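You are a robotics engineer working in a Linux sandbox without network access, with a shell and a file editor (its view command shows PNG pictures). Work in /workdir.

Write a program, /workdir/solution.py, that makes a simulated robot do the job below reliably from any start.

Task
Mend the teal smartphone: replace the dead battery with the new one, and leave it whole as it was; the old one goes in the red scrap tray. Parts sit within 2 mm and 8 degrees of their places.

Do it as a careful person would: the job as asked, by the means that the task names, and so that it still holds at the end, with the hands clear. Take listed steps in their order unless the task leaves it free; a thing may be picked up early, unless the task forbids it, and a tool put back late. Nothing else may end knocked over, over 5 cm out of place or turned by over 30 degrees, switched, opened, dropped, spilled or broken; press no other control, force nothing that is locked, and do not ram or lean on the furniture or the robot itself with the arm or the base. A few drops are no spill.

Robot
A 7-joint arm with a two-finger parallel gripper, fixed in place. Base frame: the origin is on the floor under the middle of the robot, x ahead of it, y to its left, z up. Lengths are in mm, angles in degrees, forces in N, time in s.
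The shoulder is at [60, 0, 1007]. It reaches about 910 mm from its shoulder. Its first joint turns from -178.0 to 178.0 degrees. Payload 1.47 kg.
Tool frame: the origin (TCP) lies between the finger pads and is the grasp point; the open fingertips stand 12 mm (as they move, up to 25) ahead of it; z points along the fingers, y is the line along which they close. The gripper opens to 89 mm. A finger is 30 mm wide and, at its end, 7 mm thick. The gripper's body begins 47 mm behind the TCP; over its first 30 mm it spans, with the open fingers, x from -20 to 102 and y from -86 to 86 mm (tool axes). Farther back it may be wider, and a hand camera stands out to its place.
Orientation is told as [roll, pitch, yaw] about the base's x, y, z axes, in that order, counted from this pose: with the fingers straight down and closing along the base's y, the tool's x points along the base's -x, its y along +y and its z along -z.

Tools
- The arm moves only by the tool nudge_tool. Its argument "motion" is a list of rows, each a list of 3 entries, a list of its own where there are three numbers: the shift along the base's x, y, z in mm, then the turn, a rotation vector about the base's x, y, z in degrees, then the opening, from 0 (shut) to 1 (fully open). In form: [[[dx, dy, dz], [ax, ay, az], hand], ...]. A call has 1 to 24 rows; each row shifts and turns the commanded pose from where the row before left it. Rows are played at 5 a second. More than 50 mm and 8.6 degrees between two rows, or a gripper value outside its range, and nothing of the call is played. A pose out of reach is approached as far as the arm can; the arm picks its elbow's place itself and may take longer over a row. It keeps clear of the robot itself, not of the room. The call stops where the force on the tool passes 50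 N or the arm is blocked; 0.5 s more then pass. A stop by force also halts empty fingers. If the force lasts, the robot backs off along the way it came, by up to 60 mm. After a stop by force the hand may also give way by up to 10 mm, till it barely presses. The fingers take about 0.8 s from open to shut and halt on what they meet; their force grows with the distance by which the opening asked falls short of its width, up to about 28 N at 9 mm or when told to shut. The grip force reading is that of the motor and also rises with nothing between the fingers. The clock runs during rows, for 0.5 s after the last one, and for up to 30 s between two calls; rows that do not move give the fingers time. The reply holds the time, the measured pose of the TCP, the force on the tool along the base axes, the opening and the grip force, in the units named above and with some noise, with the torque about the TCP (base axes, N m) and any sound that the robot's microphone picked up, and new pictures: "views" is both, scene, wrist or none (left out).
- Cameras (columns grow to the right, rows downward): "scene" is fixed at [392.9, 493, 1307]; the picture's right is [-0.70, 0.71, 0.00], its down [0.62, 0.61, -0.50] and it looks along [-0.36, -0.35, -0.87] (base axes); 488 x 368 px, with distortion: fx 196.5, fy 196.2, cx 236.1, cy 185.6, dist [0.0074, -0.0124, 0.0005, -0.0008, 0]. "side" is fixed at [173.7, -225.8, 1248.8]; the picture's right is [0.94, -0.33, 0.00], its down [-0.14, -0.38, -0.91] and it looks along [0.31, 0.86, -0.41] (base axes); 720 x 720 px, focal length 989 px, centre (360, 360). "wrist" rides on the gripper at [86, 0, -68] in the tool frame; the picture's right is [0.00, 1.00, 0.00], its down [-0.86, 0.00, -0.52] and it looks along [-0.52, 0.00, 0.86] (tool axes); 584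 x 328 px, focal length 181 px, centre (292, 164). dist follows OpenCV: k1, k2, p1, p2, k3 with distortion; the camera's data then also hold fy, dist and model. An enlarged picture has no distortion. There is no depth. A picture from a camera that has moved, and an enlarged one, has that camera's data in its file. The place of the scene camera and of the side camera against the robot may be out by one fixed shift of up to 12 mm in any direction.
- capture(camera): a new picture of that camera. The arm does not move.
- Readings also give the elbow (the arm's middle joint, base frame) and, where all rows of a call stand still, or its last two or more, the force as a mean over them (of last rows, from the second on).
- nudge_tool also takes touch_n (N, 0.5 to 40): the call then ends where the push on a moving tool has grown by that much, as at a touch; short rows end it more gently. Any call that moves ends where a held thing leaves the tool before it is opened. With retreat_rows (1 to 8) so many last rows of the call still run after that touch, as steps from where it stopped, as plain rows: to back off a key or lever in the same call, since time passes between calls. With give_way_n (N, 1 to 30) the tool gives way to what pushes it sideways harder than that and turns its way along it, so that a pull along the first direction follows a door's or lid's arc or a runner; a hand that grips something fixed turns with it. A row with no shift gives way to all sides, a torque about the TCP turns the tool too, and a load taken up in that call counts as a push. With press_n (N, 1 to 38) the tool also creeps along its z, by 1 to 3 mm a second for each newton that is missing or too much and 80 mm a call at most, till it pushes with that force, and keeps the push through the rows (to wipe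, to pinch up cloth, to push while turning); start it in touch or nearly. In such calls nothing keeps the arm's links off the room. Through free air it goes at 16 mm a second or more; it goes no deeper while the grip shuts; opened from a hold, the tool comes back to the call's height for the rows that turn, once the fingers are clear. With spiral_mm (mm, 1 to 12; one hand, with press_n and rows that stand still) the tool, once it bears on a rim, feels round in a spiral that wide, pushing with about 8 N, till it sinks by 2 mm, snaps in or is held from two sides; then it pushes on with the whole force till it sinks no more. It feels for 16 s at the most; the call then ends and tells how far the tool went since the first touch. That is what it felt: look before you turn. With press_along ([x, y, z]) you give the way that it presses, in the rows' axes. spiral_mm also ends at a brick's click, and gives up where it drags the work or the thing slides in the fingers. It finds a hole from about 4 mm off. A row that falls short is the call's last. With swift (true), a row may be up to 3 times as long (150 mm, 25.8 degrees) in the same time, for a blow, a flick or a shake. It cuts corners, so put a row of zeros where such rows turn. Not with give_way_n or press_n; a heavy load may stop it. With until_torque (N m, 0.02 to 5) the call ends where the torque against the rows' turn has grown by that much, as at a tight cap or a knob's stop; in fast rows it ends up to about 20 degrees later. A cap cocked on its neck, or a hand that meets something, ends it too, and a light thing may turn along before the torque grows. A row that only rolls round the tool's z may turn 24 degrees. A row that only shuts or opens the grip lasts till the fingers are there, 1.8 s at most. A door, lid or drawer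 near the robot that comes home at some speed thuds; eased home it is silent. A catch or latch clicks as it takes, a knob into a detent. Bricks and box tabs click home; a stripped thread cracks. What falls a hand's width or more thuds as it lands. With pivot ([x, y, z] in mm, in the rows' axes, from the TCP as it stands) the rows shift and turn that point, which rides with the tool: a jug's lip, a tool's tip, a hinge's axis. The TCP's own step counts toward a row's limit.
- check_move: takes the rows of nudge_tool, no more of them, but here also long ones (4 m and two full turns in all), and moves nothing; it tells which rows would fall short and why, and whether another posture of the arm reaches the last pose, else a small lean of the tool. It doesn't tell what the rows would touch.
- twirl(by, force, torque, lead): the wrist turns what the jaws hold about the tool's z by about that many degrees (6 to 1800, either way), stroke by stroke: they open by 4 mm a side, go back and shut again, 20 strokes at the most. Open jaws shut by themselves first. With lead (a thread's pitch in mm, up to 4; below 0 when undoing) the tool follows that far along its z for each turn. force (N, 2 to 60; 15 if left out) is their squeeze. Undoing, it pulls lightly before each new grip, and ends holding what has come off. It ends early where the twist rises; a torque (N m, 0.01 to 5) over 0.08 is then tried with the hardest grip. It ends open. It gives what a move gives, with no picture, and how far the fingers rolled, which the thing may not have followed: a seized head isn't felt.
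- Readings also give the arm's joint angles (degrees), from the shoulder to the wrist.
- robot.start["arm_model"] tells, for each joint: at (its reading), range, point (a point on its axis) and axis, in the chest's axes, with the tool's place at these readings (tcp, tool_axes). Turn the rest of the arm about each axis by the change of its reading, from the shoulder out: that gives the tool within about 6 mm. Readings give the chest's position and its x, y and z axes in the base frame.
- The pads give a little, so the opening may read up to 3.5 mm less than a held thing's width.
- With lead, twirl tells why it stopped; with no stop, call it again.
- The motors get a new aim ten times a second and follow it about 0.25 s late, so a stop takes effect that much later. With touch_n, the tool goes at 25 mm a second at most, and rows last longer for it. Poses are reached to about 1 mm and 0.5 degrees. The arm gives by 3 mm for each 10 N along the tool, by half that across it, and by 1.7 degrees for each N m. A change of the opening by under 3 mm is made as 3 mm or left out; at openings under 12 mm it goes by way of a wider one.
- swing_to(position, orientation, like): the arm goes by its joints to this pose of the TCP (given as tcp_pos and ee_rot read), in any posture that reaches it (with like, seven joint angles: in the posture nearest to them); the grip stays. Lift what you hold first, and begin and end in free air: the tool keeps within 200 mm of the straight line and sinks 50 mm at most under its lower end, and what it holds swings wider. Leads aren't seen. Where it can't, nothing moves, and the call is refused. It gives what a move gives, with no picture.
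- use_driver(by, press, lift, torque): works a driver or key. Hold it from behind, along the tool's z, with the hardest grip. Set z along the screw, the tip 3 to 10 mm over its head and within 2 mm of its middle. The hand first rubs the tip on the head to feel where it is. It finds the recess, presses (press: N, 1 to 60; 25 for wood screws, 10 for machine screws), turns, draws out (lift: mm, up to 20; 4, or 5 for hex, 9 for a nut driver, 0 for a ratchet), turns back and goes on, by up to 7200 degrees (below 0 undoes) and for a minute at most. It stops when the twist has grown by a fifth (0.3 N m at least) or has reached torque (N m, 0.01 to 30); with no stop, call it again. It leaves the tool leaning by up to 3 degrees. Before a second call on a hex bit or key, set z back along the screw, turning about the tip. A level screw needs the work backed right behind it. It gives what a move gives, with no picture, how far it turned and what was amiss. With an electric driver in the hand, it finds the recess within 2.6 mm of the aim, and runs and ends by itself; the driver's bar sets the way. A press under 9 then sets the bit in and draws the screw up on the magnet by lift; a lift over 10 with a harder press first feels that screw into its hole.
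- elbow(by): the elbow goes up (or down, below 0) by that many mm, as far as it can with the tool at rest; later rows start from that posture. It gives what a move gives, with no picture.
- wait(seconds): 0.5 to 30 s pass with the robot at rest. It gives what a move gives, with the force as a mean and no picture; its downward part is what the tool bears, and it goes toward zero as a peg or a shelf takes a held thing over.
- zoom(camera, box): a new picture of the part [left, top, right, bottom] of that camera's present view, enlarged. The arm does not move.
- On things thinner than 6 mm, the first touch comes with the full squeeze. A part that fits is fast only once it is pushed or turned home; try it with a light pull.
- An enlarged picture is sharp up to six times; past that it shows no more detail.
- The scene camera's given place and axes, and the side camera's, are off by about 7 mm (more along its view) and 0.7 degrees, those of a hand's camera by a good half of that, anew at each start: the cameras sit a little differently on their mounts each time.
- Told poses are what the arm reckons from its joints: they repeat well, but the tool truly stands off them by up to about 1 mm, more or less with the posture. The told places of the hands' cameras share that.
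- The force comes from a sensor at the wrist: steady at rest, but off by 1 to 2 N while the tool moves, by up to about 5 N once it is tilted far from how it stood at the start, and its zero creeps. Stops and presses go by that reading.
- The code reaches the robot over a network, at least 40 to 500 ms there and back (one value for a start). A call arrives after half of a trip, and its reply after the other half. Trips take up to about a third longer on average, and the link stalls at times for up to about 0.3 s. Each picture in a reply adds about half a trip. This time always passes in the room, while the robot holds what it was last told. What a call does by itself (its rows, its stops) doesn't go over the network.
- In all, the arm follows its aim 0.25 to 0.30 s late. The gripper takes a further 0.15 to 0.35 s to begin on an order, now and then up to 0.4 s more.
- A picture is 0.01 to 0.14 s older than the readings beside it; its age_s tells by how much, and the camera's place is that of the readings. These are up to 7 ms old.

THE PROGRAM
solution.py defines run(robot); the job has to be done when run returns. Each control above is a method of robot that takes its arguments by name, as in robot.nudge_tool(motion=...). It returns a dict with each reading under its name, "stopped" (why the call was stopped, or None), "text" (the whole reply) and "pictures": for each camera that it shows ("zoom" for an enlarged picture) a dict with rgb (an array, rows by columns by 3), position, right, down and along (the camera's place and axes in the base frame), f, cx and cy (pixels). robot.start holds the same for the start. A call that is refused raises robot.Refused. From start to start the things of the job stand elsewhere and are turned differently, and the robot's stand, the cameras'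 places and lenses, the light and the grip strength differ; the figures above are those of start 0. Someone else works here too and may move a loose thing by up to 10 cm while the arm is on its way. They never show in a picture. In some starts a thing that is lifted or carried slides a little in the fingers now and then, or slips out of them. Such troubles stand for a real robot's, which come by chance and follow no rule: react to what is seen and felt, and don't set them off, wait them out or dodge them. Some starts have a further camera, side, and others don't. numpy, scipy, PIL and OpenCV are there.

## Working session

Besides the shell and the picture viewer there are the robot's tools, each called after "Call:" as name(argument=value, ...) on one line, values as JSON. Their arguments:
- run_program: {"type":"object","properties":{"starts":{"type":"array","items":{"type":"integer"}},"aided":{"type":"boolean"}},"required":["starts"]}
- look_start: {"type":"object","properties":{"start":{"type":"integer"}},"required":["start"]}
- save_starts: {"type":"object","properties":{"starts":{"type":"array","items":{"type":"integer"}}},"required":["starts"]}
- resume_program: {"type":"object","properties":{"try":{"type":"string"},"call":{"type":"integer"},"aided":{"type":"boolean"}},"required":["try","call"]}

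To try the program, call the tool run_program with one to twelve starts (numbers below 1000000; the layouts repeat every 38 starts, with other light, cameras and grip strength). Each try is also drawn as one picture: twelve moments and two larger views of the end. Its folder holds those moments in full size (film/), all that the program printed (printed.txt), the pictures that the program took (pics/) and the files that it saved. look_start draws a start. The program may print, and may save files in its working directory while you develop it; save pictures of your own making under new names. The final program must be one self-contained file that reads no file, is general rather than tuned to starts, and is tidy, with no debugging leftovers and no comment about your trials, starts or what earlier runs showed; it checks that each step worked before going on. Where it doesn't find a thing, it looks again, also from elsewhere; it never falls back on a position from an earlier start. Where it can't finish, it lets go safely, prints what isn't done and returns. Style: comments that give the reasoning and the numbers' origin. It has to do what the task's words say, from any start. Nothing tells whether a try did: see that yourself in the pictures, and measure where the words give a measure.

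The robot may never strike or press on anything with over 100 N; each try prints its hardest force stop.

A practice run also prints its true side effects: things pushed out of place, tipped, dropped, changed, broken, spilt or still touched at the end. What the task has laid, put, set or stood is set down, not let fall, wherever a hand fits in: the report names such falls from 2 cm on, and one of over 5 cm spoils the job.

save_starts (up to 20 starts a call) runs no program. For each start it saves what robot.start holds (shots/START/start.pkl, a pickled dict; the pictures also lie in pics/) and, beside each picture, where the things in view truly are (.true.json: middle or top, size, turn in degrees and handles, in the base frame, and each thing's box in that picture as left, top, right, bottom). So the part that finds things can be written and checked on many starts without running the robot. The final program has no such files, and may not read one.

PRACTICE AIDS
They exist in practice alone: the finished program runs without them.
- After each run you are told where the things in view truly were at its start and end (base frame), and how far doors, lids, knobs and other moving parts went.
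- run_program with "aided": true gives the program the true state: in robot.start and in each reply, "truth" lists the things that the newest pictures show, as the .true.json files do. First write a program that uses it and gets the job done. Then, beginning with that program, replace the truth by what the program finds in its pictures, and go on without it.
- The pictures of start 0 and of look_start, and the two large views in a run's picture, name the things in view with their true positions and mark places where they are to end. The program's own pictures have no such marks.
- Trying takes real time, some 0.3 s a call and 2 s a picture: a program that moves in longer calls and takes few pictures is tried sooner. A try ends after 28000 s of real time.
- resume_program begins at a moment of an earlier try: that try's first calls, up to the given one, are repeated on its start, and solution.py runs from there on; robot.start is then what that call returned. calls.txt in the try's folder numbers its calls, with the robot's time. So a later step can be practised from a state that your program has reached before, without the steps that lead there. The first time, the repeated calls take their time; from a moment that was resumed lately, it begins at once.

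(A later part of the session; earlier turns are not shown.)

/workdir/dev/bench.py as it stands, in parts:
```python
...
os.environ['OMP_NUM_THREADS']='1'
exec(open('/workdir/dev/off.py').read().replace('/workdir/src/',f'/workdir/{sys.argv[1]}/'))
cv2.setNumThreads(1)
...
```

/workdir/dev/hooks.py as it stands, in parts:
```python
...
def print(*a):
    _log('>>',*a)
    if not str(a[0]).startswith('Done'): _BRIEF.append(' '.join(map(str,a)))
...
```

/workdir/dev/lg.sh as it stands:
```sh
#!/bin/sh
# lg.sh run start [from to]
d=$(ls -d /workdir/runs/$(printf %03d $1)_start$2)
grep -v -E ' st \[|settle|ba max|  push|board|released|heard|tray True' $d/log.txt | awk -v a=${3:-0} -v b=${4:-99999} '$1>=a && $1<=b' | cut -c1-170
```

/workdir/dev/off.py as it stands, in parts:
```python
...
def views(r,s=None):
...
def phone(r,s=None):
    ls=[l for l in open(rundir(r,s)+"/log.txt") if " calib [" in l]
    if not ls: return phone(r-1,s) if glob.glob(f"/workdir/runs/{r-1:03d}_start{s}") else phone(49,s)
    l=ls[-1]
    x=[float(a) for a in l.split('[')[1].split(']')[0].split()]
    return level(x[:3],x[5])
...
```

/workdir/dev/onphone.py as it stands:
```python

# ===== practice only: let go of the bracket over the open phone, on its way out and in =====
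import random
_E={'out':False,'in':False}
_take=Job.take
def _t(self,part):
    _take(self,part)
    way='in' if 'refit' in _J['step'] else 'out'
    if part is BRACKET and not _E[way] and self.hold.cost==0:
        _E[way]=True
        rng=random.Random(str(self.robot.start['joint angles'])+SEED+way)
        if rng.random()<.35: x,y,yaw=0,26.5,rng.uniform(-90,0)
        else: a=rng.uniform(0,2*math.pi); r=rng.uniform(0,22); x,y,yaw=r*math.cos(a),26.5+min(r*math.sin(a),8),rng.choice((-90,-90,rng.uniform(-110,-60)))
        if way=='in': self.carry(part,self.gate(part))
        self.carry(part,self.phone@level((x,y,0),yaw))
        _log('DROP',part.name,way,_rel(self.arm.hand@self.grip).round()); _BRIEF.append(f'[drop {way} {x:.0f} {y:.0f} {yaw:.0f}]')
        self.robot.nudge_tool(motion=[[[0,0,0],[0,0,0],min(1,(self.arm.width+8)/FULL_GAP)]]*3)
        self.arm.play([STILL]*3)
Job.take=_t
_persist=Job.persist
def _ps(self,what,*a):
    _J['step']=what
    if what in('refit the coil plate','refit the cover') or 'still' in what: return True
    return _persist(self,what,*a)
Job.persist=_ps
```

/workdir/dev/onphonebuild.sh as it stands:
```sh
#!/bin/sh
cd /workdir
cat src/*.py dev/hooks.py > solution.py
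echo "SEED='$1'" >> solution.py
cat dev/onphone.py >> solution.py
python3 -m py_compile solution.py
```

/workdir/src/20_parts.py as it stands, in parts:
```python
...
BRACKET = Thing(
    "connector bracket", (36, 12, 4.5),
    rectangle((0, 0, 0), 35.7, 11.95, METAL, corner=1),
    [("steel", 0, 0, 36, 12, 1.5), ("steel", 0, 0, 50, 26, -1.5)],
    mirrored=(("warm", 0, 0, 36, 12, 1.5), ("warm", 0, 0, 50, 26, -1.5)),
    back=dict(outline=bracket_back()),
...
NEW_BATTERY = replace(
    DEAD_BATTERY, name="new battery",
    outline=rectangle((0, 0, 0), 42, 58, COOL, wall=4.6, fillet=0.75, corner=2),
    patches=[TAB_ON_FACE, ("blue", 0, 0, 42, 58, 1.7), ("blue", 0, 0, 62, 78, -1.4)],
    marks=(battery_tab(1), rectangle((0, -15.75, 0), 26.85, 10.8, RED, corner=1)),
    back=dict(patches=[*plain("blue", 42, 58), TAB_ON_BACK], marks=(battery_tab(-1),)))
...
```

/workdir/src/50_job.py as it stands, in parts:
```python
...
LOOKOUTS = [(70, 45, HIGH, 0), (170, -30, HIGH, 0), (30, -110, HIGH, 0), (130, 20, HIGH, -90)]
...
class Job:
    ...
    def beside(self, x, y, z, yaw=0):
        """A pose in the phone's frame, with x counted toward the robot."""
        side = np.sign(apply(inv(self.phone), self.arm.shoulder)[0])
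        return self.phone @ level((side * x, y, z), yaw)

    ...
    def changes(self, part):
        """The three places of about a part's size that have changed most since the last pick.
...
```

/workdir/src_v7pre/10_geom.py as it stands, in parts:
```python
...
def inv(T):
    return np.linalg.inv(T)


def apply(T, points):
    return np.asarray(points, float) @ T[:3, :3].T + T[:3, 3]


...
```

```bash
cd /workdir && cat > dev/onstat.py <<'EOF'
import sys,glob,re
r=int(sys.argv[1]); tot=0; drops=0
for d in sorted(glob.glob(f'/workdir/runs/{r:03d}_start*')):
    L=open(d+'/log.txt').read().split('\n')
    for i,l in enumerate(L):
        if 'DROP' in l: print(d[-3:],'DROP'); drops+=1
        if 'HOLD connector' in l and 'measure' in L[i-1]:
            x=[float(a) for a in L[i-1].split('[')[1].split(']')[0].split()]
            if x[2]<-10: continue
            out=[]; tot+=1
            for m in L[i+1:i+40]:
                if 'straddle' in m: out.append('dz '+m.split('[')[1].split()[2])
                if 'shut 0 ' in m: out.append('gap '+m.split('shut 0 ')[1].split()[0])
                if 'DRAG from' in m: out.append('DRAG')
                if 'Setback' in m: out.append(m.split('): ')[1]); break
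                if 'spot for' in m: out.append('OK')
                if 'sight' in m or 'measure' in m: break
            print('   ',[round(a) for a in x],'T['+L[i-1].split('T[')[-1] if 'T[' in L[i-1] else '',l.split('bracket')[1].split('cost')[0],out)
print(drops,'drops',tot,'holds')
EOF
python3 dev/onstat.py 64
```

```text
700 DROP
    [4, 26, 1, 0, 0, -69] T[4, 26, -2] y-68 t5  turn 0 [0. 0.]  ['dz 1.11', 'gap 0.0', 'the fingers do not close on it']
700 DROP
    [0, 27, 0, -8, 0, -90] T[0, 27, -2] y90 t4  turn 0 [0. 0.]  ['the fingers do not get down beside it']
    [0, 27, 2, 0, 0, -91] T[0, 27, -2] y90 t4  turn 90 [0. 0.]  ['dz -0.14', 'gap 0.0', 'the fingers do not close on it']
    [-4, -28, -1, 0, 0, 180] T[-7, 28, 2] y87 t90  turn 0 [0. 0.]  ['DRAG', 'it is hemmed in']
    [5, -28, -1, 0, 0, 180] T[-7, 29, 2] y87 t90  turn 90 [0. 0.]  ['dz 0.99', 'gap 0.0', 'the fingers do not close on it']
    [7, -28, 0, 0, 0, -180] T[-7, 29, 2] y87 t90  turn 90 [21. 15.]  ['dz 0.48', 'gap 0.0', 'the fingers do not close on it']
701 DROP
    [1, 24, 2, 0, 0, -91] T[-1, 24, -4] y-89 t5  turn 0 [0. 0.]  ['dz 0.07', 'gap 0.0', 'the fingers do not close on it']
    [0, 27, 2, -4, -2, -88] T[-1, 27, -4] y-87 t4  turn 270 [0. 0.]  ['dz -2.53', 'gap 12.0', 'OK']
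701 DROP
    [-1, 25, 2, 0, 0, -67] T[-3, 27, -2] y-67 t2  turn 0 [0. 0.]  ['dz -0.98', 'gap 36.0', 'OK']
    [1, -29, 2, 0, 0, -71] T[0, -28, -3] y-70 t0  turn 0 [0. 0.]  ['dz -2.95', 'gap 36.0', 'OK']
702 DROP
    [-19, 34, 1, 0, 0, -89] T[-19, 34, 0] y-90 t2  turn 0 [0. 0.]  ['dz -0.72', 'gap 36.1', 'OK']
702 DROP
    [-9, 19, 1, 0, 0, -93] T[-9, 19, -2] y-92 t5  turn 0 [0. 0.]  ['dz 0.48', 'gap 0.0', 'the fingers do not close on it']
    [-9, 11, 0, -6, -2, -94] T[-9, 11, -2] y-94 t5  turn 270 [0. 0.]  ['dz 1.72', 'gap 0.0', 'the fingers do not close on it']
    [-8, 11, 0, -5, -4, -95] T[-9, 11, -2] y-95 t5  turn 90 [21. 15.]  ['DRAG', 'it is hemmed in']
    [-8, 12, 0, 0, 0, -97] T[-9, 12, -2] y-96 t5  turn 90 [-22.   0.]  ['dz 0.37', 'gap 12.1', 'OK']
703 DROP
    [1, 29, 2, 0, 0, -40] T[1, 28, 0] y-40 t2  turn 90 [0. 0.]  ['dz -1.66', 'gap 11.8', 'OK']
703 DROP
    [8, 35, 0, -7, -7, -88] T[9, 34, -2] y-90 t5  turn 270 [0. 0.]  ['the fingers do not get down beside it']
    [8, 35, 0, -7, -6, -89] T[9, 34, -2] y-90 t5  turn 0 [0. 0.]  ['the fingers do not get down beside it']
    [7, 35, 0, -7, -8, -88] T[9, 34, -2] y-90 t5  turn 270 [-21. -15.]  ['DRAG', 'it is hemmed in']
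    [9, 36, 0, 0, 0, -91] T[9, 36, -2] y-90 t5  turn 270 [22.  0.]  ['dz -0.33', 'gap 11.8', 'OK']
704 DROP
    [-8, 35, 1, -1, 12, -102] T[-8, 36, -1] y-102 t11  turn 0 [0. 0.]  ['the fingers do not get down beside it']
    [-8, 35, 1, -5, 12, -102] T[-8, 36, -1] y-102 t11  turn 270 [0. 0.]  ['the fingers do not get down beside it']
    [-8, 35, 1, -6, 13, -101] T[-8, 36, -1] y-102 t11  turn 0 [-14.  60.]  ['DRAG', 'it is hemmed in']
    [-6, 36, -1, -6, 8, -105] T[-6, 36, -3] y-105 t6  turn 270 [-22.   0.]  ['dz 0.7', 'gap 0.0', 'the fingers do not close on it']
    [-6, 36, -1, -6, 8, -108] T[-7, 37, -3] y-107 t6  turn 270 [21. 15.]  ['dz 3.03', 'gap 0.0', 'the fingers do not close on it']
    [-7, 37, -1, 0, 0, -110] T[-7, 37, -3] y-109 t7  turn 90 [-28.  60.]  ['DRAG', 'it is hemmed in']
    [-6, 36, -1, 0, 0, -112] T[-6, 37, -3] y-112 t6  turn 0 [13. 15.]  ['dz 1.45', 'gap 0.0', 'the fingers do not close on it']
    [-2, 35, -1, 0, 0, -109] T[-2, 36, -4] y-109 t0  turn 270 [ -6. -45.]  ['dz 1.99', 'gap 0.0', 'the fingers do not close on it']
    [-2, 35, -2, 0, 0, -109] T[-2, 36, -4] y-109 t0  turn 0 [  7. -45.]  ['DRAG', 'it is hemmed in']
    [0, 39, -1, 0, 0, -108] T[0, 40, -4] y-108 t0  turn 270 [-6. 30.]  ['dz 2.39', 'gap 0.0', 'the fingers do not close on it']
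    [0, 39, -2, 0, 0, -108] T[0, 40, -4] y-108 t0  turn 0 [-18.  60.]  ['dz 1.62', 'gap 0.0', 'the fingers do not close on it']
705 DROP
    [-6, 8, 1, 0, 0, -82] T[-7, 8, -3] y-80 t5  turn 0 [0. 0.]  ['dz -0.46', 'gap 0.0', 'the fingers do not close on it']
    [-6, 18, 0, -5, -1, -84] T[-7, 18, -3] y-83 t5  turn 90 [0. 0.]  ['dz 0.29', 'gap 0.0', 'the fingers do not close on it']
    [-6, 18, 2, 0, 0, -88] T[-7, 18, -3] y-87 t5  turn 90 [-22.   0.]  ['DRAG', 'it is hemmed in']
    [-6, 18, 0, -7, -2, -87] T[-7, 18, -3] y-87 t5  turn 0 [ 1. 30.]  ['dz 1.53']
    [-5, 7, 1, -4, -4, -88] T[-5, 6, -3] y-88 t5  turn 90 [-28.  60.]  ['dz -1.15', 'gap 11.9', 'OK']
705 DROP
    [0, 27, 1, -4, -2, -90] T[-1, 27, -3] y-90 t4  turn 0 [0. 0.]  ['the fingers do not get down beside it']
    [-1, 27, 1, -4, -4, -90] T[-1, 27, -3] y-90 t4  turn 270 [0. 0.]  ['the fingers do not get down beside it']
    [0, 27, 2, 0, 0, -91] T[-1, 27, -3] y-90 t4  turn 270 [22.  0.]  ['DRAG', 'it is hemmed in']
    [0, 26, 2, 0, 0, -90] T[-1, 27, -3] y-89 t4  turn 0 [-14.  60.]  ['dz -0.54', 'gap 36.0', 'OK']
706 DROP
    [3, 12, 0, 0, 0, -84] T[3, 12, -1] y-83 t1  turn 0 [0. 0.]  ['dz -0.17', 'gap 36.0', 'OK']
706 DROP
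    [9, 20, -1, -5, -4, -84] T[9, 20, -2] y-85 t5  turn 270 [0. 0.]  ['dz 0.62', 'gap 12.0', 'OK']
707 DROP
    [1, 25, 1, 0, 0, -52] T[0, 26, -2] y-50 t4  turn 90 [0. 0.]  ['dz -1.11', 'gap 12.0', 'OK', 'it slipped out of the fingers']
707 DROP
    [-10, 31, 2, 0, 0, -84] T[-11, 32, 0] y-84 t2  turn 0 [0. 0.]  ['dz -0.54', 'gap 36.0', 'OK']
708 DROP
    [2, 25, 2, 0, 0, -102] T[1, 25, -2] y-100 t5  turn 0 [0. 0.]  ['dz -1.73', 'gap 0.0', 'the fingers do not close on it']
    [3, 31, 1, 0, 0, -102] T[2, 31, -2] y-100 t5  turn 90 [0. 0.]  ['dz 0.85']
    [0, 33, 1, 0, 0, -98] T[-1, 33, -2] y-97 t5  turn 90 [21. 15.]  ['DRAG', 'it is hemmed in']
    [1, 34, 2, 0, 0, -99] T[0, 34, -2] y-97 t5  turn 0 [-14.  60.]  ['dz -0.42']
    [2, 39, 1, 0, 0, -100] T[1, 40, -2] y-98 t5  turn 0 [13. 15.]  ['dz -0.81', 'gap 35.9']
    [-2, 40, 1, 7, -8, -99] T[-3, 40, -2] y-99 t13  turn 0 [-13. -15.]  ['DRAG', 'it is hemmed in']
    [-2, 40, 0, 8, -10, -97] T[-2, 41, -2] y-97 t13  turn 90 [-21. -15.]  ['dz -0.25', 'gap 12.1', 'OK']
708 DROP
    [1, 28, 2, 0, 0, -23] T[0, 27, -2] y-22 t4  turn 0 [0. 0.]  ['dz 0.15', 'gap 0.0', 'the fingers do not close on it']
    [-6, 29, 0, 0, 0, -21] T[-6, 29, -2] y-20 t5  turn 270 [0. 0.]  ['dz 1.3']
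    [-11, 19, 1, -3, -6, -23] T[-11, 19, -2] y-23 t5  turn 90 [22.  0.]  ['DRAG', 'it is hemmed in']
    [-3, 12, 2, 0, 0, -23] T[-3, 12, -1] y-23 t0  turn 0 [-12.   0.]  ['dz -2.3', 'gap 35.9', 'OK']
709 DROP
709 DROP
    [-1, 15, 1, 0, 0, -99] T[-2, 15, -1] y-99 t1  turn 0 [0. 0.]  ['dz 0.23', 'gap 36.0', 'OK']
710 DROP
    [15, 23, 0, -2, -6, -101] T[15, 23, -2] y-101 t5  turn 0 [0. 0.]  ['dz 0.88']
    [16, 23, 1, 0, 0, -105] T[15, 23, -2] y-104 t5  turn 270 [0. 0.]  ['dz -1.37']
710 DROP
    [12, 26, 1, -5, -5, -91] T[12, 25, -1] y-92 t178  turn 90 [-28.  60.]  ['dz -1.68', 'gap 12.0', 'OK']
21 drops 59 holds
```

```bash
cd /workdir && sh dev/onphonebuild.sh a
```

```text
(no output)
```

Call:
run_program(starts=[700,701,702,703,704,705,706,707,708,709,710,711], aided=true)

```text
start 700: the program ran to its end; ended at 632 s after 403 calls; force stops 0; side effects: none; picture: runs/065_start700/film.png
truly, at the start (base frame, mm): new battery middle [294.0, 369.0, 754.0], turned 46.0 degrees; smartphone cover middle [353.0, 580.0, 775.0], turned 45.0 degrees; red scrap tray top [227.0, 517.0, 744.0], turned 31.0 degrees; battery rest middle [299.0, 365.0, 746.0], turned 46.0 degrees; scrap tray middle [227.0, 517.0, 752.0], turned 31.0 degrees
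truly, at the end (base frame, mm): new battery middle [357.0, 576.0, 773.0], turned 45.0 degrees; coil plate middle [486.0, 532.0, 743.0], turned 60.0 degrees; connector bracket middle [334.0, 599.0, 775.0], turned 45.0 degrees; smartphone cover middle [360.0, 439.0, 744.0], turned 45.0 degrees; dead battery middle [235.0, 522.0, 746.0], turned -59.0 degrees; red scrap tray top [227.0, 517.0, 744.0], turned 31.0 degrees; scrap tray middle [227.0, 517.0, 752.0], turned 31.0 degrees; smartphone leaflet middle [150.0, 744.0, 873.0], turned 45.0 degrees; battery rest middle [299.0, 365.0, 746.0], turned 46.0 degrees; polishing cloth middle [582.0, 831.0, 758.0], its own corners [[637.0, 819.0, 741.0], [625.0, 898.0, 751.0], [454.0, 826.0, 741.0], [596.0, 770.0, 741.0]], 24% lying open
[drop out 4 27 -66] | [drop in 0 26 -89] cpu 88

start 701: the program ran to its end; ended at 1242 s after 685 calls; force stops 0; side effects: none; picture: runs/065_start701/film.png
truly, at the start (base frame, mm): new battery middle [303.0, 425.0, 754.0], turned 32.0 degrees; smartphone cover middle [283.0, 580.0, 775.0], turned 45.0 degrees; red scrap tray top [131.0, 513.0, 744.0], turned 45.0 degrees; battery rest middle [306.0, 420.0, 746.0], turned 32.0 degrees
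truly, at the end (base frame, mm): new battery middle [286.0, 576.0, 773.0], turned 45.0 degrees; coil plate middle [162.0, 389.0, 743.0], turned 45.0 degrees; connector bracket middle [264.0, 599.0, 775.0], turned 45.0 degrees; smartphone cover middle [426.0, 595.0, 744.0], turned 45.0 degrees; dead battery middle [133.0, 514.0, 746.0], turned -45.0 degrees; red scrap tray top [131.0, 513.0, 744.0], turned 45.0 degrees; scrap tray middle [131.0, 513.0, 752.0], turned 45.0 degrees; smartphone leaflet middle [88.0, 710.0, 873.0], turned 45.0 degrees; battery rest middle [306.0, 420.0, 746.0], turned 32.0 degrees; polishing cloth middle [511.0, 831.0, 758.0], its own corners [[567.0, 819.0, 741.0], [554.0, 898.0, 751.0], [384.0, 826.0, 741.0], [526.0, 770.0, 741.0]], 24% lying open
[drop out 1 24 -90] | it slipped out of the fingers | [drop in 0 26 -67] | the fingers do not close on it cpu 235

start 702: the program ran to its end; ended at 649 s after 429 calls; force stops 0; side effects: none; picture: runs/065_start702/film.png
truly, at the start (base frame, mm): new battery middle [422.0, 427.0, 754.0], turned 14.0 degrees; smartphone cover middle [424.0, 580.0, 775.0], turned 45.0 degrees; red scrap tray top [272.0, 513.0, 744.0], turned 45.0 degrees; door lever middle [-200.0, 538.0, 1021.0], turned to -0.0 degrees (shut 0.0, open 40.0); door middle [-405.0, 334.0, 999.0], turned to 0.0 degrees (shut 0.0, open 100.0)
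truly, at the end (base frame, mm): new battery middle [428.0, 576.0, 773.0], turned 45.0 degrees; coil plate middle [382.0, 499.0, 743.0], turned 45.0 degrees; connector bracket middle [405.0, 599.0, 775.0], turned 45.0 degrees; smartphone cover middle [342.0, 368.0, 744.0], turned 45.0 degrees; dead battery middle [273.0, 514.0, 746.0], turned -45.0 degrees; red scrap tray top [272.0, 513.0, 744.0], turned 45.0 degrees; scrap tray middle [272.0, 513.0, 752.0], turned 45.0 degrees; battery rest middle [424.0, 420.0, 746.0], turned 14.0 degrees; smartphone leaflet middle [311.0, 842.0, 873.0], turned 49.0 degrees; polishing cloth middle [652.0, 831.0, 758.0], its own corners [[708.0, 819.0, 741.0], [695.0, 898.0, 751.0], [525.0, 826.0, 741.0], [667.0, 770.0, 741.0]], 24% lying open
truly, parts that move: door lever turns from 0 (shut) to 40 (open) degrees: -0 at the start, -0 to -0 on the way, -0 at the end; door turns from 0 (shut) to 100 (open) degrees: 0 at the start, 0 to 0 on the way, 0 at the end
[drop out -19 34 -90] | [drop in -10 19 -90] cpu 93

start 703: the program ran to its end; ended at 767 s after 401 calls; force stops 0; side effects: none; picture: runs/065_start703/film.png
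truly, at the start (base frame, mm): new battery middle [212.0, 306.0, 754.0], turned 66.0 degrees; smartphone cover middle [283.0, 509.0, 775.0], turned 45.0 degrees; red scrap tray top [131.0, 442.0, 744.0], turned 45.0 degrees; battery rest middle [218.0, 304.0, 746.0], turned 66.0 degrees; scrap tray middle [131.0, 442.0, 752.0], turned 45.0 degrees
truly, at the end (base frame, mm): new battery middle [287.0, 505.0, 773.0], turned 45.0 degrees; coil plate middle [246.0, 405.0, 743.0], turned 45.0 degrees; connector bracket middle [264.0, 528.0, 775.0], turned 45.0 degrees; smartphone cover middle [428.0, 523.0, 744.0], turned 45.0 degrees; dead battery middle [138.0, 448.0, 746.0], turned -45.0 degrees; red scrap tray top [131.0, 442.0, 744.0], turned 45.0 degrees; scrap tray middle [131.0, 442.0, 752.0], turned 45.0 degrees; battery rest middle [218.0, 304.0, 746.0], turned 66.0 degrees; smartphone leaflet middle [152.0, 738.0, 873.0], turned 45.0 degrees; polishing cloth middle [511.0, 760.0, 758.0], its own corners [[567.0, 748.0, 741.0], [554.0, 827.0, 751.0], [384.0, 755.0, 741.0], [526.0, 699.0, 741.0]], 24% lying open
[drop out 0 26 -45] | it slipped out of the fingers cpu 121

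start 704: the program ran to its end; ended at 840 s after 481 calls; force stops 0; side effects: none; picture: runs/065_start704/film.png
truly, at the start (base frame, mm): new battery middle [276.0, 322.0, 754.0], turned 8.0 degrees; smartphone cover middle [318.0, 474.0, 775.0], turned 45.0 degrees; red scrap tray top [166.0, 407.0, 744.0], turned 45.0 degrees; door lever middle [-307.0, 432.0, 1021.0], turned to -0.0 degrees (shut 0.0, open 40.0); scrap tray middle [166.0, 407.0, 752.0], turned 45.0 degrees; smartphone leaflet middle [113.0, 626.0, 873.0], turned 41.0 degrees; battery rest middle [277.0, 316.0, 746.0], turned 8.0 degrees
truly, at the end (base frame, mm): new battery middle [322.0, 470.0, 773.0], turned 44.0 degrees; coil plate middle [380.0, 565.0, 743.0], turned 45.0 degrees; connector bracket middle [299.0, 493.0, 775.0], turned 45.0 degrees; smartphone cover middle [457.0, 488.0, 744.0], turned 45.0 degrees; dead battery middle [168.0, 406.0, 746.0], turned -44.0 degrees; red scrap tray top [166.0, 407.0, 744.0], turned 45.0 degrees; scrap tray middle [166.0, 407.0, 752.0], turned 45.0 degrees; smartphone leaflet middle [113.0, 626.0, 873.0], turned 41.0 degrees; battery rest middle [277.0, 316.0, 746.0], turned 8.0 degrees; polishing cloth middle [546.0, 725.0, 758.0], its own corners [[602.0, 713.0, 741.0], [589.0, 792.0, 751.0], [419.0, 720.0, 741.0], [561.0, 664.0, 741.0]], 24% lying open
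truly, parts that move: door lever turns from 0 (shut) to 40 (open) degrees: -0 at the start, -0 to -0 on the way, -0 at the end
[drop out -8 33 -90] | [drop in 16 34 -99] | the fingers do not close on it cpu 192

start 705: the program ran to its end; ended at 788 s after 493 calls; force stops 0; side effects: none; picture: runs/065_start705/film.png
truly, at the start (base frame, mm): new battery middle [349.0, 377.0, 754.0], turned 37.0 degrees; smartphone cover middle [424.0, 580.0, 775.0], turned 45.0 degrees; red scrap tray top [305.0, 527.0, 744.0], turned 135.0 degrees; battery rest middle [353.0, 371.0, 746.0], turned 37.0 degrees; scrap tray middle [305.0, 527.0, 752.0], turned 135.0 degrees
truly, at the end (base frame, mm): new battery middle [428.0, 576.0, 773.0], turned 45.0 degrees; coil plate middle [528.0, 482.0, 743.0], turned 45.0 degrees; connector bracket middle [405.0, 599.0, 775.0], turned 45.0 degrees; smartphone cover middle [430.0, 439.0, 744.0], turned 45.0 degrees; dead battery middle [310.0, 531.0, 746.0], turned -45.0 degrees; red scrap tray top [305.0, 527.0, 744.0], turned 135.0 degrees; scrap tray middle [305.0, 527.0, 752.0], turned 135.0 degrees; battery rest middle [353.0, 371.0, 746.0], turned 37.0 degrees; smartphone leaflet middle [264.0, 805.0, 873.0], turned 48.0 degrees; polishing cloth middle [652.0, 830.0, 758.0], its own corners [[708.0, 819.0, 741.0], [695.0, 898.0, 751.0], [525.0, 826.0, 741.0], [667.0, 770.0, 741.0]], 24% lying open
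[drop out -4 9 -90] | the fingers do not close on it | the fingers do not get down beside it | it is hemmed in | [drop in 0 26 -80] cpu 147

start 706: the program ran to its end; ended at 622 s after 393 calls; force stops 0; side effects: none; picture: runs/065_start706/film.png
truly, at the start (base frame, mm): new battery middle [353.0, 307.0, 754.0], turned 46.0 degrees; smartphone cover middle [389.0, 474.0, 775.0], turned 45.0 degrees; red scrap tray top [237.0, 407.0, 744.0], turned 45.0 degrees; battery rest middle [358.0, 302.0, 746.0], turned 46.0 degrees; scrap tray middle [237.0, 407.0, 752.0], turned 45.0 degrees; smartphone leaflet middle [229.0, 708.0, 873.0], turned 44.0 degrees
truly, at the end (base frame, mm): new battery middle [393.0, 470.0, 773.0], turned 44.0 degrees; coil plate middle [454.0, 562.0, 743.0], turned 45.0 degrees; connector bracket middle [370.0, 493.0, 775.0], turned 45.0 degrees; smartphone cover middle [533.0, 487.0, 744.0], turned 45.0 degrees; dead battery middle [244.0, 413.0, 746.0], turned -45.0 degrees; red scrap tray top [237.0, 407.0, 744.0], turned 45.0 degrees; scrap tray middle [237.0, 407.0, 752.0], turned 45.0 degrees; battery rest middle [358.0, 302.0, 746.0], turned 46.0 degrees; smartphone leaflet middle [229.0, 708.0, 873.0], turned 44.0 degrees; polishing cloth middle [617.0, 724.0, 758.0], its own corners [[673.0, 713.0, 741.0], [660.0, 791.0, 751.0], [490.0, 720.0, 741.0], [632.0, 664.0, 741.0]], 24% lying open
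[drop out 5 11 -90] | [drop in 11 19 -90] cpu 90

start 707: the program crashed; ended at 1875 s after 617 calls; force stops 0; side effects: none; picture: runs/065_start707/film.png
truly, at the start (base frame, mm): new battery middle [290.0, 254.0, 754.0], turned 83.0 degrees; smartphone cover middle [353.0, 438.0, 775.0], turned 45.0 degrees; red scrap tray top [233.0, 395.0, 744.0], turned -145.0 degrees; battery rest middle [296.0, 253.0, 746.0], turned 83.0 degrees; scrap tray middle [233.0, 395.0, 752.0], turned -145.0 degrees
truly, at the end (base frame, mm): new battery middle [333.0, 357.0, 761.0], turned 3.0 degrees; coil plate middle [422.0, 524.0, 743.0], turned 45.0 degrees; connector bracket middle [332.0, 332.0, 742.0], turned -15.0 degrees; smartphone cover middle [501.0, 450.0, 744.0], turned 45.0 degrees; dead battery middle [232.0, 394.0, 746.0], turned -55.0 degrees; red scrap tray top [233.0, 395.0, 744.0], turned -145.0 degrees; battery rest middle [296.0, 253.0, 746.0], turned 83.0 degrees; scrap tray middle [233.0, 395.0, 752.0], turned -145.0 degrees; smartphone leaflet middle [164.0, 607.0, 873.0], turned 47.0 degrees; polishing cloth middle [582.0, 689.0, 758.0], its own corners [[637.0, 677.0, 741.0], [625.0, 756.0, 751.0], [454.0, 685.0, 741.0], [596.0, 628.0, 741.0]], 24% lying open
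truly, parts that move: door lever turns from 0 (shut) to 40 (open) degrees: -0 at the start, -0 to -0 on the way, -0 at the end
[drop out 0 26 -62] | it slipped out of the fingers | it is not to be seen cpu 947
Traceback (most recent call last):
  File "solution.py", line 1717, in run
    try: _run(_Proxy(robot))
         ~~~~^^^^^^^^^^^^^^^
  File "solution.py", line 1627, in run
    if not job.persist(*step):
           ~~~~~~~~~~~^^^^^^^
  File "solution.py", line 1758, in _ps
    return _persist(self,what,*a)
  File "solution.py", line 1591, in persist
    step(*parts)
    ~~~~^^^^^^^^
  File "solution.py", line 1533, in install
    self.locate(part)
    ~~~~~~~~~~~^^^^^^
  File "solution.py", line 1137, in locate
    T, _, look, *_ = self.hunt(part)
                     ~~~~~~~~~^^^^^^
  File "solution.py", line 1121, in hunt
    if seen := self.sight(part, guess):
               ~~~~~~~~~~^^^^^^^^^^^^^
  File "solution.py", line 1731, in _s
    if getattr(self.arm,'t',0)>_J.setdefault('t0',getattr(self.arm,'t',0))+1700: raise RuntimeError('practice time cut')
                                                                                 ^^^^^^^^^^^^^^^^^^^^^^^^^^^^^^^^^^^^^^^
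RuntimeError: practice time cut

start 708: the program ran to its end; ended at 667 s after 426 calls; force stops 0; side effects: none; picture: runs/065_start708/film.png
truly, at the start (base frame, mm): new battery middle [496.0, 347.0, 754.0], turned 44.0 degrees; smartphone cover middle [495.0, 509.0, 775.0], turned 45.0 degrees; red scrap tray top [343.0, 442.0, 744.0], turned 45.0 degrees; scrap tray middle [343.0, 442.0, 752.0], turned 45.0 degrees; battery rest middle [500.0, 342.0, 746.0], turned 44.0 degrees; door lever middle [-130.0, 467.0, 1021.0], turned to -0.0 degrees (shut 0.0, open 40.0); smartphone leaflet middle [336.0, 686.0, 873.0], turned 42.0 degrees
truly, at the end (base frame, mm): new battery middle [499.0, 506.0, 773.0], turned 45.0 degrees; coil plate middle [452.0, 422.0, 743.0], turned 45.0 degrees; connector bracket middle [476.0, 528.0, 775.0], turned 45.0 degrees; smartphone cover middle [418.0, 298.0, 744.0], turned 45.0 degrees; dead battery middle [344.0, 442.0, 746.0], turned -45.0 degrees; red scrap tray top [343.0, 442.0, 744.0], turned 45.0 degrees; scrap tray middle [343.0, 442.0, 752.0], turned 45.0 degrees; smartphone leaflet middle [336.0, 686.0, 873.0], turned 42.0 degrees; battery rest middle [500.0, 342.0, 746.0], turned 44.0 degrees; polishing cloth middle [723.0, 760.0, 758.0], its own corners [[779.0, 748.0, 741.0], [766.0, 827.0, 751.0], [596.0, 755.0, 741.0], [738.0, 699.0, 741.0]], 24% lying open
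truly, parts that move: door lever turns from 0 (shut) to 40 (open) degrees: -0 at the start, -0 to -0 on the way, -0 at the end
[drop out 3 25 -101] | [drop in 0 26 -29] | the fingers do not close on it cpu 108

start 709: the program ran to its end; ended at 587 s after 417 calls; force stops 0; side effects: none; picture: runs/065_start709/film.png
truly, at the start (base frame, mm): new battery middle [239.0, 408.0, 754.0], turned 31.0 degrees; smartphone cover middle [318.0, 615.0, 775.0], turned 45.0 degrees; red scrap tray top [196.0, 574.0, 744.0], turned -33.0 degrees; scrap tray middle [196.0, 574.0, 752.0], turned -33.0 degrees; battery rest middle [242.0, 402.0, 746.0], turned 31.0 degrees
truly, at the end (base frame, mm): new battery middle [322.0, 611.0, 773.0], turned 45.0 degrees; coil plate middle [456.0, 568.0, 743.0], turned 45.0 degrees; connector bracket middle [299.0, 634.0, 775.0], turned 45.0 degrees; smartphone cover middle [315.0, 483.0, 744.0], turned 45.0 degrees; dead battery middle [200.0, 579.0, 746.0], turned -33.0 degrees; red scrap tray top [196.0, 574.0, 744.0], turned -33.0 degrees; scrap tray middle [196.0, 574.0, 752.0], turned -33.0 degrees; battery rest middle [242.0, 402.0, 746.0], turned 31.0 degrees; smartphone leaflet middle [180.0, 847.0, 873.0], turned 50.0 degrees; polishing cloth middle [546.0, 866.0, 758.0], its own corners [[602.0, 854.0, 741.0], [589.0, 933.0, 751.0], [419.0, 861.0, 741.0], [561.0, 805.0, 741.0]], 24% lying open
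[drop out 0 26 -2] | [drop in -0 15 -101] cpu 82

start 710: the program ran to its end; ended at 597 s after 412 calls; force stops 0; side effects: none; picture: runs/065_start710/film.png
truly, at the start (base frame, mm): new battery middle [463.0, 385.0, 754.0], turned 40.0 degrees; smartphone cover middle [495.0, 509.0, 775.0], turned 45.0 degrees; red scrap tray top [343.0, 442.0, 744.0], turned 45.0 degrees; battery rest middle [467.0, 380.0, 746.0], turned 40.0 degrees
truly, at the end (base frame, mm): new battery middle [499.0, 506.0, 773.0], turned 45.0 degrees; coil plate middle [563.0, 391.0, 743.0], turned 45.0 degrees; connector bracket middle [476.0, 528.0, 775.0], turned 45.0 degrees; smartphone cover middle [421.0, 295.0, 744.0], turned 45.0 degrees; dead battery middle [342.0, 441.0, 746.0], turned -45.0 degrees; red scrap tray top [343.0, 442.0, 744.0], turned 45.0 degrees; scrap tray middle [343.0, 442.0, 752.0], turned 45.0 degrees; battery rest middle [467.0, 380.0, 746.0], turned 40.0 degrees; smartphone leaflet middle [329.0, 700.0, 873.0], turned 48.0 degrees; polishing cloth middle [723.0, 760.0, 758.0], its own corners [[779.0, 748.0, 741.0], [766.0, 827.0, 751.0], [596.0, 755.0, 741.0], [738.0, 699.0, 741.0]], 24% lying open
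[drop out 14 23 -101] | [drop in 14 26 -90] cpu 88

start 711: the program ran to its end; ended at 675 s after 382 calls; force stops 0; side effects: none; picture: runs/065_start711/film.png
truly, at the start (base frame, mm): new battery middle [429.0, 456.0, 754.0], turned 50.0 degrees; smartphone cover middle [389.0, 615.0, 775.0], turned 45.0 degrees; red scrap tray top [237.0, 548.0, 744.0], turned 45.0 degrees; battery rest middle [434.0, 452.0, 746.0], turned 50.0 degrees
truly, at the end (base frame, mm): new battery middle [392.0, 611.0, 773.0], turned 45.0 degrees; coil plate middle [357.0, 516.0, 743.0], turned 45.0 degrees; connector bracket middle [370.0, 634.0, 775.0], turned 45.0 degrees; smartphone cover middle [321.0, 435.0, 744.0], turned 45.0 degrees; dead battery middle [237.0, 549.0, 746.0], turned -45.0 degrees; red scrap tray top [237.0, 548.0, 744.0], turned 45.0 degrees; scrap tray middle [237.0, 548.0, 752.0], turned 45.0 degrees; smartphone leaflet middle [162.0, 771.0, 873.0], turned 48.0 degrees; battery rest middle [434.0, 452.0, 746.0], turned 50.0 degrees; polishing cloth middle [617.0, 866.0, 758.0], its own corners [[673.0, 854.0, 741.0], [660.0, 933.0, 751.0], [490.0, 861.0, 741.0], [632.0, 805.0, 741.0]], 24% lying open
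[drop out 4 23 -80] | [drop in -8 31 -96] cpu 92
```

```bash
cd /workdir; python3 dev/onstat.py 65; sh dev/lg.sh 65 707 | sed -n '/scrap tray/,$p' | head -60
```

```text
700 DROP
    [4, 27, 0, -1, -5, -66] T[5, 26, -2] y-67 t5  turn 90 [ 0. 30.]  ['dz -1.69', 'gap 12.0', 'OK']
700 DROP
    [0, 26, 0, -2, -3, -88] T[0, 27, -2] y-88 t4  turn 0 [ 8. 15.]  ['dz -2.43', 'gap 36.0', 'OK']
701 DROP
    [1, 24, 1, -6, -1, -91] T[0, 24, -4] y-90 t5  turn 0 [ 8. 15.]  ['dz -2.09', 'gap 36.0', 'OK']
701 DROP
    [-1, 26, 3, 0, 0, -68] T[-2, 26, -2] y-68 t2  turn 0 [0. 0.]  ['dz -2.51', 'gap 36.0', 'OK']
    [-8, 26, 0, 0, 0, -6] T[-9, 28, -4] y-4 t5  turn 0 [0. 0.]  ['dz -0.25']
    [-20, 28, -2, 1, -12, -5] T[-21, 29, -8] y-4 t16  turn 90 [-21. -15.]  ['dz -0.54', 'gap 12.0', 'OK']
702 DROP
    [-18, 33, 0, 4, 6, -90] T[-19, 35, -1] y-90 t5  turn 270 [0. 0.]  ['dz -1.42', 'gap 12.8', 'OK']
702 DROP
    [-9, 20, -1, -5, -4, -89] T[-10, 20, -2] y-90 t5  turn 90 [ 8. 15.]  ['dz 1.03', 'gap 12.1', 'OK']
703 DROP
    [2, 27, 2, 0, 0, -45] T[3, 27, 0] y-46 t2  turn 90 [0. 0.]  ['dz -2.06', 'gap 11.8', 'OK']
704 DROP
    [-10, 33, 1, 0, 0, -89] T[-10, 34, 0] y-90 t2  turn 0 [0. 0.]  ['dz -1.13', 'gap 35.9', 'OK']
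704 DROP
    [16, 34, 0, 0, 0, -99] T[15, 35, -2] y-98 t5  turn 0 [0. 0.]  ['dz -0.08', 'gap 0.0', 'the fingers do not close on it']
    [17, 40, -2, 0, 0, -99] T[17, 40, -2] y-98 t5  turn 270 [15. 15.]  ['dz 0.07', 'gap 12.0', 'OK']
705 DROP
    [-6, 9, 0, -4, -4, -90] T[-6, 9, -3] y-90 t5  turn 0 [0. 0.]  ['dz 0.63', 'gap 0.0', 'the fingers do not close on it']
    [-6, 3, -2, 0, 0, -91] T[-6, 2, -3] y-90 t5  turn 270 [-21. -15.]  ['the fingers do not get down beside it']
    [-7, 3, -2, 0, 0, -92] T[-6, 2, -3] y-91 t5  turn 0 [ 1. 30.]  ['DRAG', 'it is hemmed in']
    [-6, 4, 0, -4, -6, -91] T[-6, 4, -3] y-92 t5  turn 90 [-21. -15.]  ['dz -1.57', 'gap 11.9', 'OK']
705 DROP
    [0, 26, 0, -2, -3, -84] T[-1, 27, -3] y-84 t4  turn 0 [ 8. 15.]  ['dz -1.14', 'gap 36.0', 'OK']
706 DROP
    [6, 11, 1, 0, 0, -90] T[5, 11, -1] y-90 t1  turn 0 [6. 0.]  ['dz -0.94', 'gap 36.0', 'OK']
706 DROP
    [10, 19, 0, -5, -4, -83] T[9, 19, -2] y-83 t5  turn 90 [ -1. -15.]  ['dz -2.03', 'gap 12.0', 'OK']
707 DROP
    [0, 26, 2, 0, 0, -60] T[-1, 27, -1] y-59 t4  turn 90 [0. 0.]  ['dz -2.3', 'gap 12.0', 'OK']
708 DROP
    [4, 27, 2, 0, 0, -102] T[3, 27, -2] y-101 t4  turn 0 [0. 0.]  ['dz -1.98', 'gap 35.9', 'OK']
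708 DROP
    [0, 24, 1, 0, 0, -23] T[0, 24, -1] y-22 t3  turn 0 [-12.   0.]  ['dz -0.81', 'gap 0.0', 'the fingers do not close on it']
    [7, 19, 1, 0, 0, -30] T[7, 19, -2] y-28 t5  turn 90 [0. 0.]  ['dz -0.35', 'gap 12.1', 'OK']
709 DROP
709 DROP
    [-1, 15, 1, 0, 0, -100] T[0, 15, -1] y-100 t1  turn 0 [6. 0.]  ['dz -0.01', 'gap 36.0', 'OK']
710 DROP
    [15, 22, 0, -5, -3, -101] T[14, 22, -2] y-101 t5  turn 270 [0. 0.]  ['dz -0.22', 'gap 12.0', 'OK']
710 DROP
    [15, 25, 0, -3, -4, -90] T[15, 25, -2] y-90 t5  turn 90 [-11.   0.]  ['dz -0.26', 'gap 12.0', 'OK']
711 DROP
    [5, 24, 0, -3, -3, -80] T[5, 23, -2] y-80 t5  turn 90 [ 8. 15.]  ['dz -1.19', 'gap 12.1', 'OK']
711 DROP
    [-10, 31, 1, 0, 0, -100] T[-10, 30, 0] y-100 t2  turn 0 [ 8. 15.]  ['dz -0.16', 'gap 35.9', 'OK']
22 drops 28 holds
   311 #223 >> Done: put the dead battery in the scrap tray
   352 #247 sight new battery [-171.   -91.6  -22.4   -0.1   -0.    37.4] q0.95 m0.95  n 452 T[-175, -86, -25] y38 t0
   369 #249 measure new battery [-170.8  -91.3  -22.4   -0.1   -0.    37.6] q0.97 n 2 T[-175, -86, -25] y38 t0
   380 #258   shut 43 42.8 [-0.32  0.05 -0.15]
   381 #259   shut 0 42.0 [-0.37 -0.1   0.11]
   383 #260 picked new battery [0.24 0.28 0.04 0.08 0.11 0.09] 42.0
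   386 #262 STOP stopped in row 6: the held thing left the tool; the commanded pose is now the measured one
   387 #263 >> Setback (fit the new battery): it slipped out of the fingers
   419 #278 sight new battery none at [-53. -37. -34.] n 180 T[-72, -43, -18] y-42 t90
   438 #283 sight new battery none at [-172.  -92.  -35.] n 0 T[-72, -43, -18] y-42 t90
   461 #287 sight new battery [-68.7 -48.6  10.2  60.5 -26.3 -77. ] q0.31 m0.23  n 337 T[-72, -43, -18] y-42 t90
   484 #291 sight new battery none at [ -53. -323.  -34.] n 168 T[-72, -43, -18] y-42 t90
   505 #295 sight new battery none at [ 90. -23. -34.] n 352 T[-72, -43, -18] y-42 t90
   530 #299 sight new battery none at [150.   7. -34.] n 352 T[-72, -43, -18] y-42 t90
   563 #305 sight new battery none at [130.  45. -34.] n 352 T[-72, -43, -18] y-42 t90
   590 #309 sight new battery none at [111. -32. -34.] n 352 T[-72, -43, -18] y-42 t90
   616 #313 sight new battery none at [138. -32. -34.] n 352 T[-72, -43, -18] y-42 t90
   648 #320 sight new battery [ -69.6  -51.   -10.8   43.7   22.4 -162.6] q0.22 m0.20 DOWN n 283 T[-72, -43, -18] y-42 t90
   675 #326 sight new battery none at [ 74.  -3. -34.] n 352 T[-72, -43, -18] y-42 t90
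   728 #343 sight new battery none at [-317.   90.  -34.] n 176 T[-72, -43, -18] y-42 t90
   728 #343 >> Setback (fit the new battery): it is not to be seen
   763 #355 sight new battery none at [-53. -37. -34.] n 172 T[-72, -43, -18] y-42 t90
   783 #360 sight new battery none at [-172.  -92.  -35.] n 0 T[-72, -43, -18] y-42 t90
   801 #364 sight new battery none at [-180.  -64.  -27.] n 0 T[-72, -43, -18] y-42 t90
   827 #368 sight new battery none at [ -90. -317.  -34.] n 120 T[-72, -43, -18] y-42 t90
   850 #372 sight new battery none at [ -51. -321.  -34.] n 176 T[-72, -43, -18] y-42 t90
   872 #376 sight new battery none at [ 92. -21. -34.] n 352 T[-72, -43, -18] y-42 t90
   899 #380 sight new battery none at [156. -15. -34.] n 352 T[-72, -43, -18] y-42 t90
   930 #384 sight new battery none at [115. -29. -34.] n 352 T[-72, -43, -18] y-42 t90
   961 #391 sight new battery none at [-66. -59. -34.] n 264 T[-72, -43, -18] y-42 t90
   989 #396 sight new battery none at [136.  12. -18.] n 352 T[-72, -43, -18] y-42 t90
  1018 #402 sight new battery [-76.2 -45.4  -1.4  44.7 -38.1 -56.7] q0.34 m0.26  n 300 T[-72, -43, -18] y-42 t90
  1041 #406 sight new battery none at [ 76.  -5. -34.] n 352 T[-72, -43, -18] y-42 t90
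  1070 #412 sight new battery [-82.9 -47.7  -9.8  52.2 -32.4 -73.1] q0.37 m0.29  n 290 T[-72, -43, -18] y-42 t90
  1089 #416 sight new battery none at [ 64.  18. -18.] n 352 T[-72, -43, -18] y-42 t90
  1115 #420 sight new battery none at [130. -21. -18.] n 352 T[-72, -43, -18] y-42 t90
  1144 #426 sight new battery none at [-275.  113.  -34.] n 352 T[-72, -43, -18] y-42 t90
  1169 #430 sight new battery none at [-316.   92.  -34.] n 176 T[-72, -43, -18] y-42 t90
  1192 #435 sight new battery none at [-294.  105.  -34.] n 352 T[-72, -43, -18] y-42 t90
  1192 #435 >> Setback (fit the new battery): it is not to be seen
  1229 #446 sight new battery none at [-53. -37. -34.] n 224 T[-72, -43, -18] y-42 t90
  1246 #451 sight new battery none at [-172.  -92.  -35.] n 0 T[-72, -43, -18] y-42 t90
  1261 #455 sight new battery none at [-194.  -72.  -35.] n 0 T[-72, -43, -18] y-42 t90
  1280 #459 sight new battery none at [ -47. -325.  -34.] n 176 T[-72, -43, -18] y-42 t90
  1298 #463 sight new battery none at [ 74.  -3. -34.] n 352 T[-72, -43, -18] y-42 t90
  1324 #467 sight new battery none at [142. -21. -34.] n 352 T[-72, -43, -18] y-42 t90
  1350 #472 sight new battery none at [130.  45. -34.] n 352 T[-72, -43, -18] y-42 t90
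  1378 #481 sight new battery none at [ 90. -19. -34.] n 352 T[-72, -43, -18] y-42 t90
  1398 #485 sight new battery none at [115. -25. -34.] n 352 T[-72, -43, -18] y-42 t90
  1431 #493 sight new battery none at [-121. -306.  -18.] n 160 T[-72, -43, -18] y-42 t90
  1459 #501 sight new battery [-74.9 -55.2  -3.   24.2  39.   41.7] q0.22 m0.24 DOWN n 285 T[-72, -43, -18] y-42 t90
  1479 #505 sight new battery none at [ 54.  43. -18.] n 352 T[-72, -43, -18] y-42 t90
  1504 #513 sight new battery [-82.1 -52.  -12.3  42.7 -38.2 -63. ] q0.29 m0.22  n 235 T[-72, -43, -18] y-42 t90
  1533 #521 sight new battery none at [-298.  113.  -34.] n 352 T[-72, -43, -18] y-42 t90
  1557 #526 sight new battery none at [-308.   92.  -34.] n 176 T[-72, -43, -18] y-42 t90
  1557 #526 >> Setback (fit the new battery): it is not to be seen
  1586 #538 sight new battery none at [-53. -37. -34.] n 136 T[-72, -43, -18] y-42 t90
  1598 #543 sight new battery none at [-172.  -92.  -35.] n 0 T[-72, -43, -18] y-42 t90
  1615 #547 sight new battery [-68.8 -49.3   9.7  60.6 -27.1 -76.1] q0.31 m0.23  n 338 T[-72, -43, -18] y-42 t90
  1634 #551 sight new battery none at [ -51. -325.  -34.] n 176 T[-72, -43, -18] y-42 t90
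```

View /workdir/runs/065_start707/film.png

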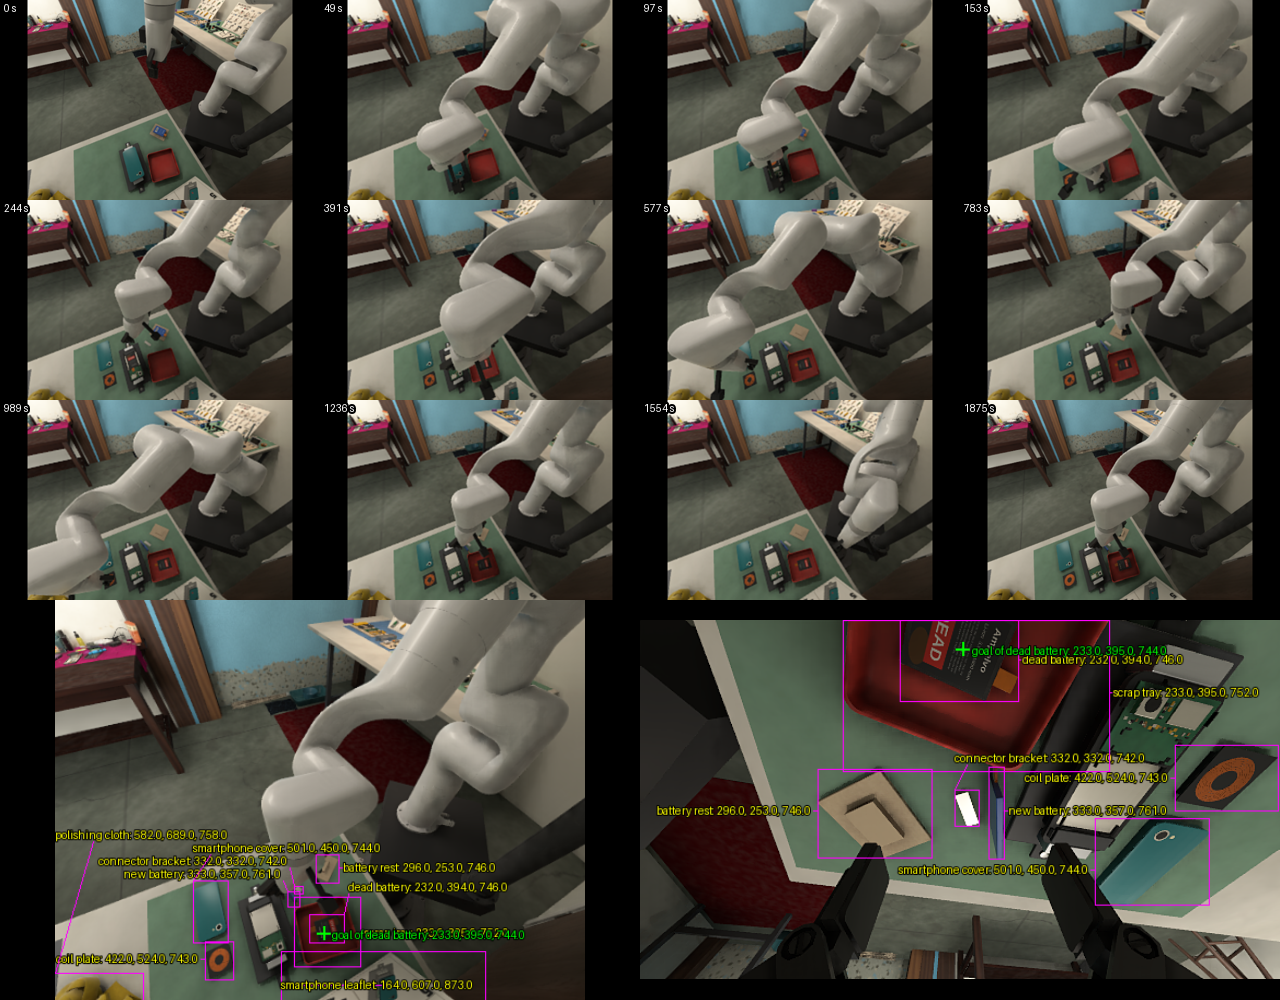

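```bash
cd /workdir && cp -r src src_v7a && cat > /tmp/c.py <<'EOF'
exec(open('/workdir/dev/off.py').read())
class FakeArm(Arm):
    def __init__(s): s.shoulder=np.array([60,0,1007.]); s.fallen=set()
def lookouts(j,V):
    out=[]
    ks=sorted(V)
    for i,n in enumerate(ks[:-2]):
        if all(math.dist(V[ks[i+k]].hand[:3,3],j.beside(*LOOKOUTS[k])[:3,3])<12 and V[ks[i+k]].focal<200 for k in range(3)): out.append((n,[V[ks[i+k]] for k in range(3)]))
    return out
for r,s,part,call in ((65,707,NEW_BATTERY,260),(64,700,BRACKET,383)):
    j=Job.__new__(Job); j.arm=FakeArm(); j.phone=phone(r,s); j.tray=None; j.places={}
    V=views(r,s); S=lookouts(j,V); j.off_mat=np.zeros((281,281),bool)
    print([n for n,_ in S])
    j.views_before=[v for n,v in S if n<call][-1]
    for n,v in [x for x in S if x[0]>call][:2]:
        j.views=v
        print(n,[apply(inv(j.phone),T[:3,3]).round() for T in j.changes(part)])
EOF
python3 /tmp/c.py; grep -h "t90\|t89\|t88\|t87\|t86\|t85\|t9[1-5]" runs/0[3-6]*/log.txt -l | head -30
```

```text
[29, 65, 102, 135, 182, 216, 231, 269, 346, 437, 529, 607]
269 [array([-172.,  -92.,  -35.]), array([-70., -44., -35.]), array([-164.,  -64.,  -11.])]
346 [array([-172.,  -92.,  -35.]), array([ 280., -136.,  -27.]), array([ 252., -144.,  -19.])]
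[26, 58, 91, 127, 158, 179, 208, 217, 282, 313, 355, 388, 493, 607, 731]
388 [array([  8.,  18., -35.]), array([-6., 30.,  5.]), array([-10.,  12.,   5.])]
493 [array([  8.,  18., -35.]), array([-4., 32.,  5.]), array([-10.,  14.,  -3.])]
runs/037_start40/log.txt
runs/045_start5/log.txt
runs/045_start59/log.txt
runs/052_start13/log.txt
runs/052_start6/log.txt
runs/064_start700/log.txt
runs/065_start707/log.txt
```

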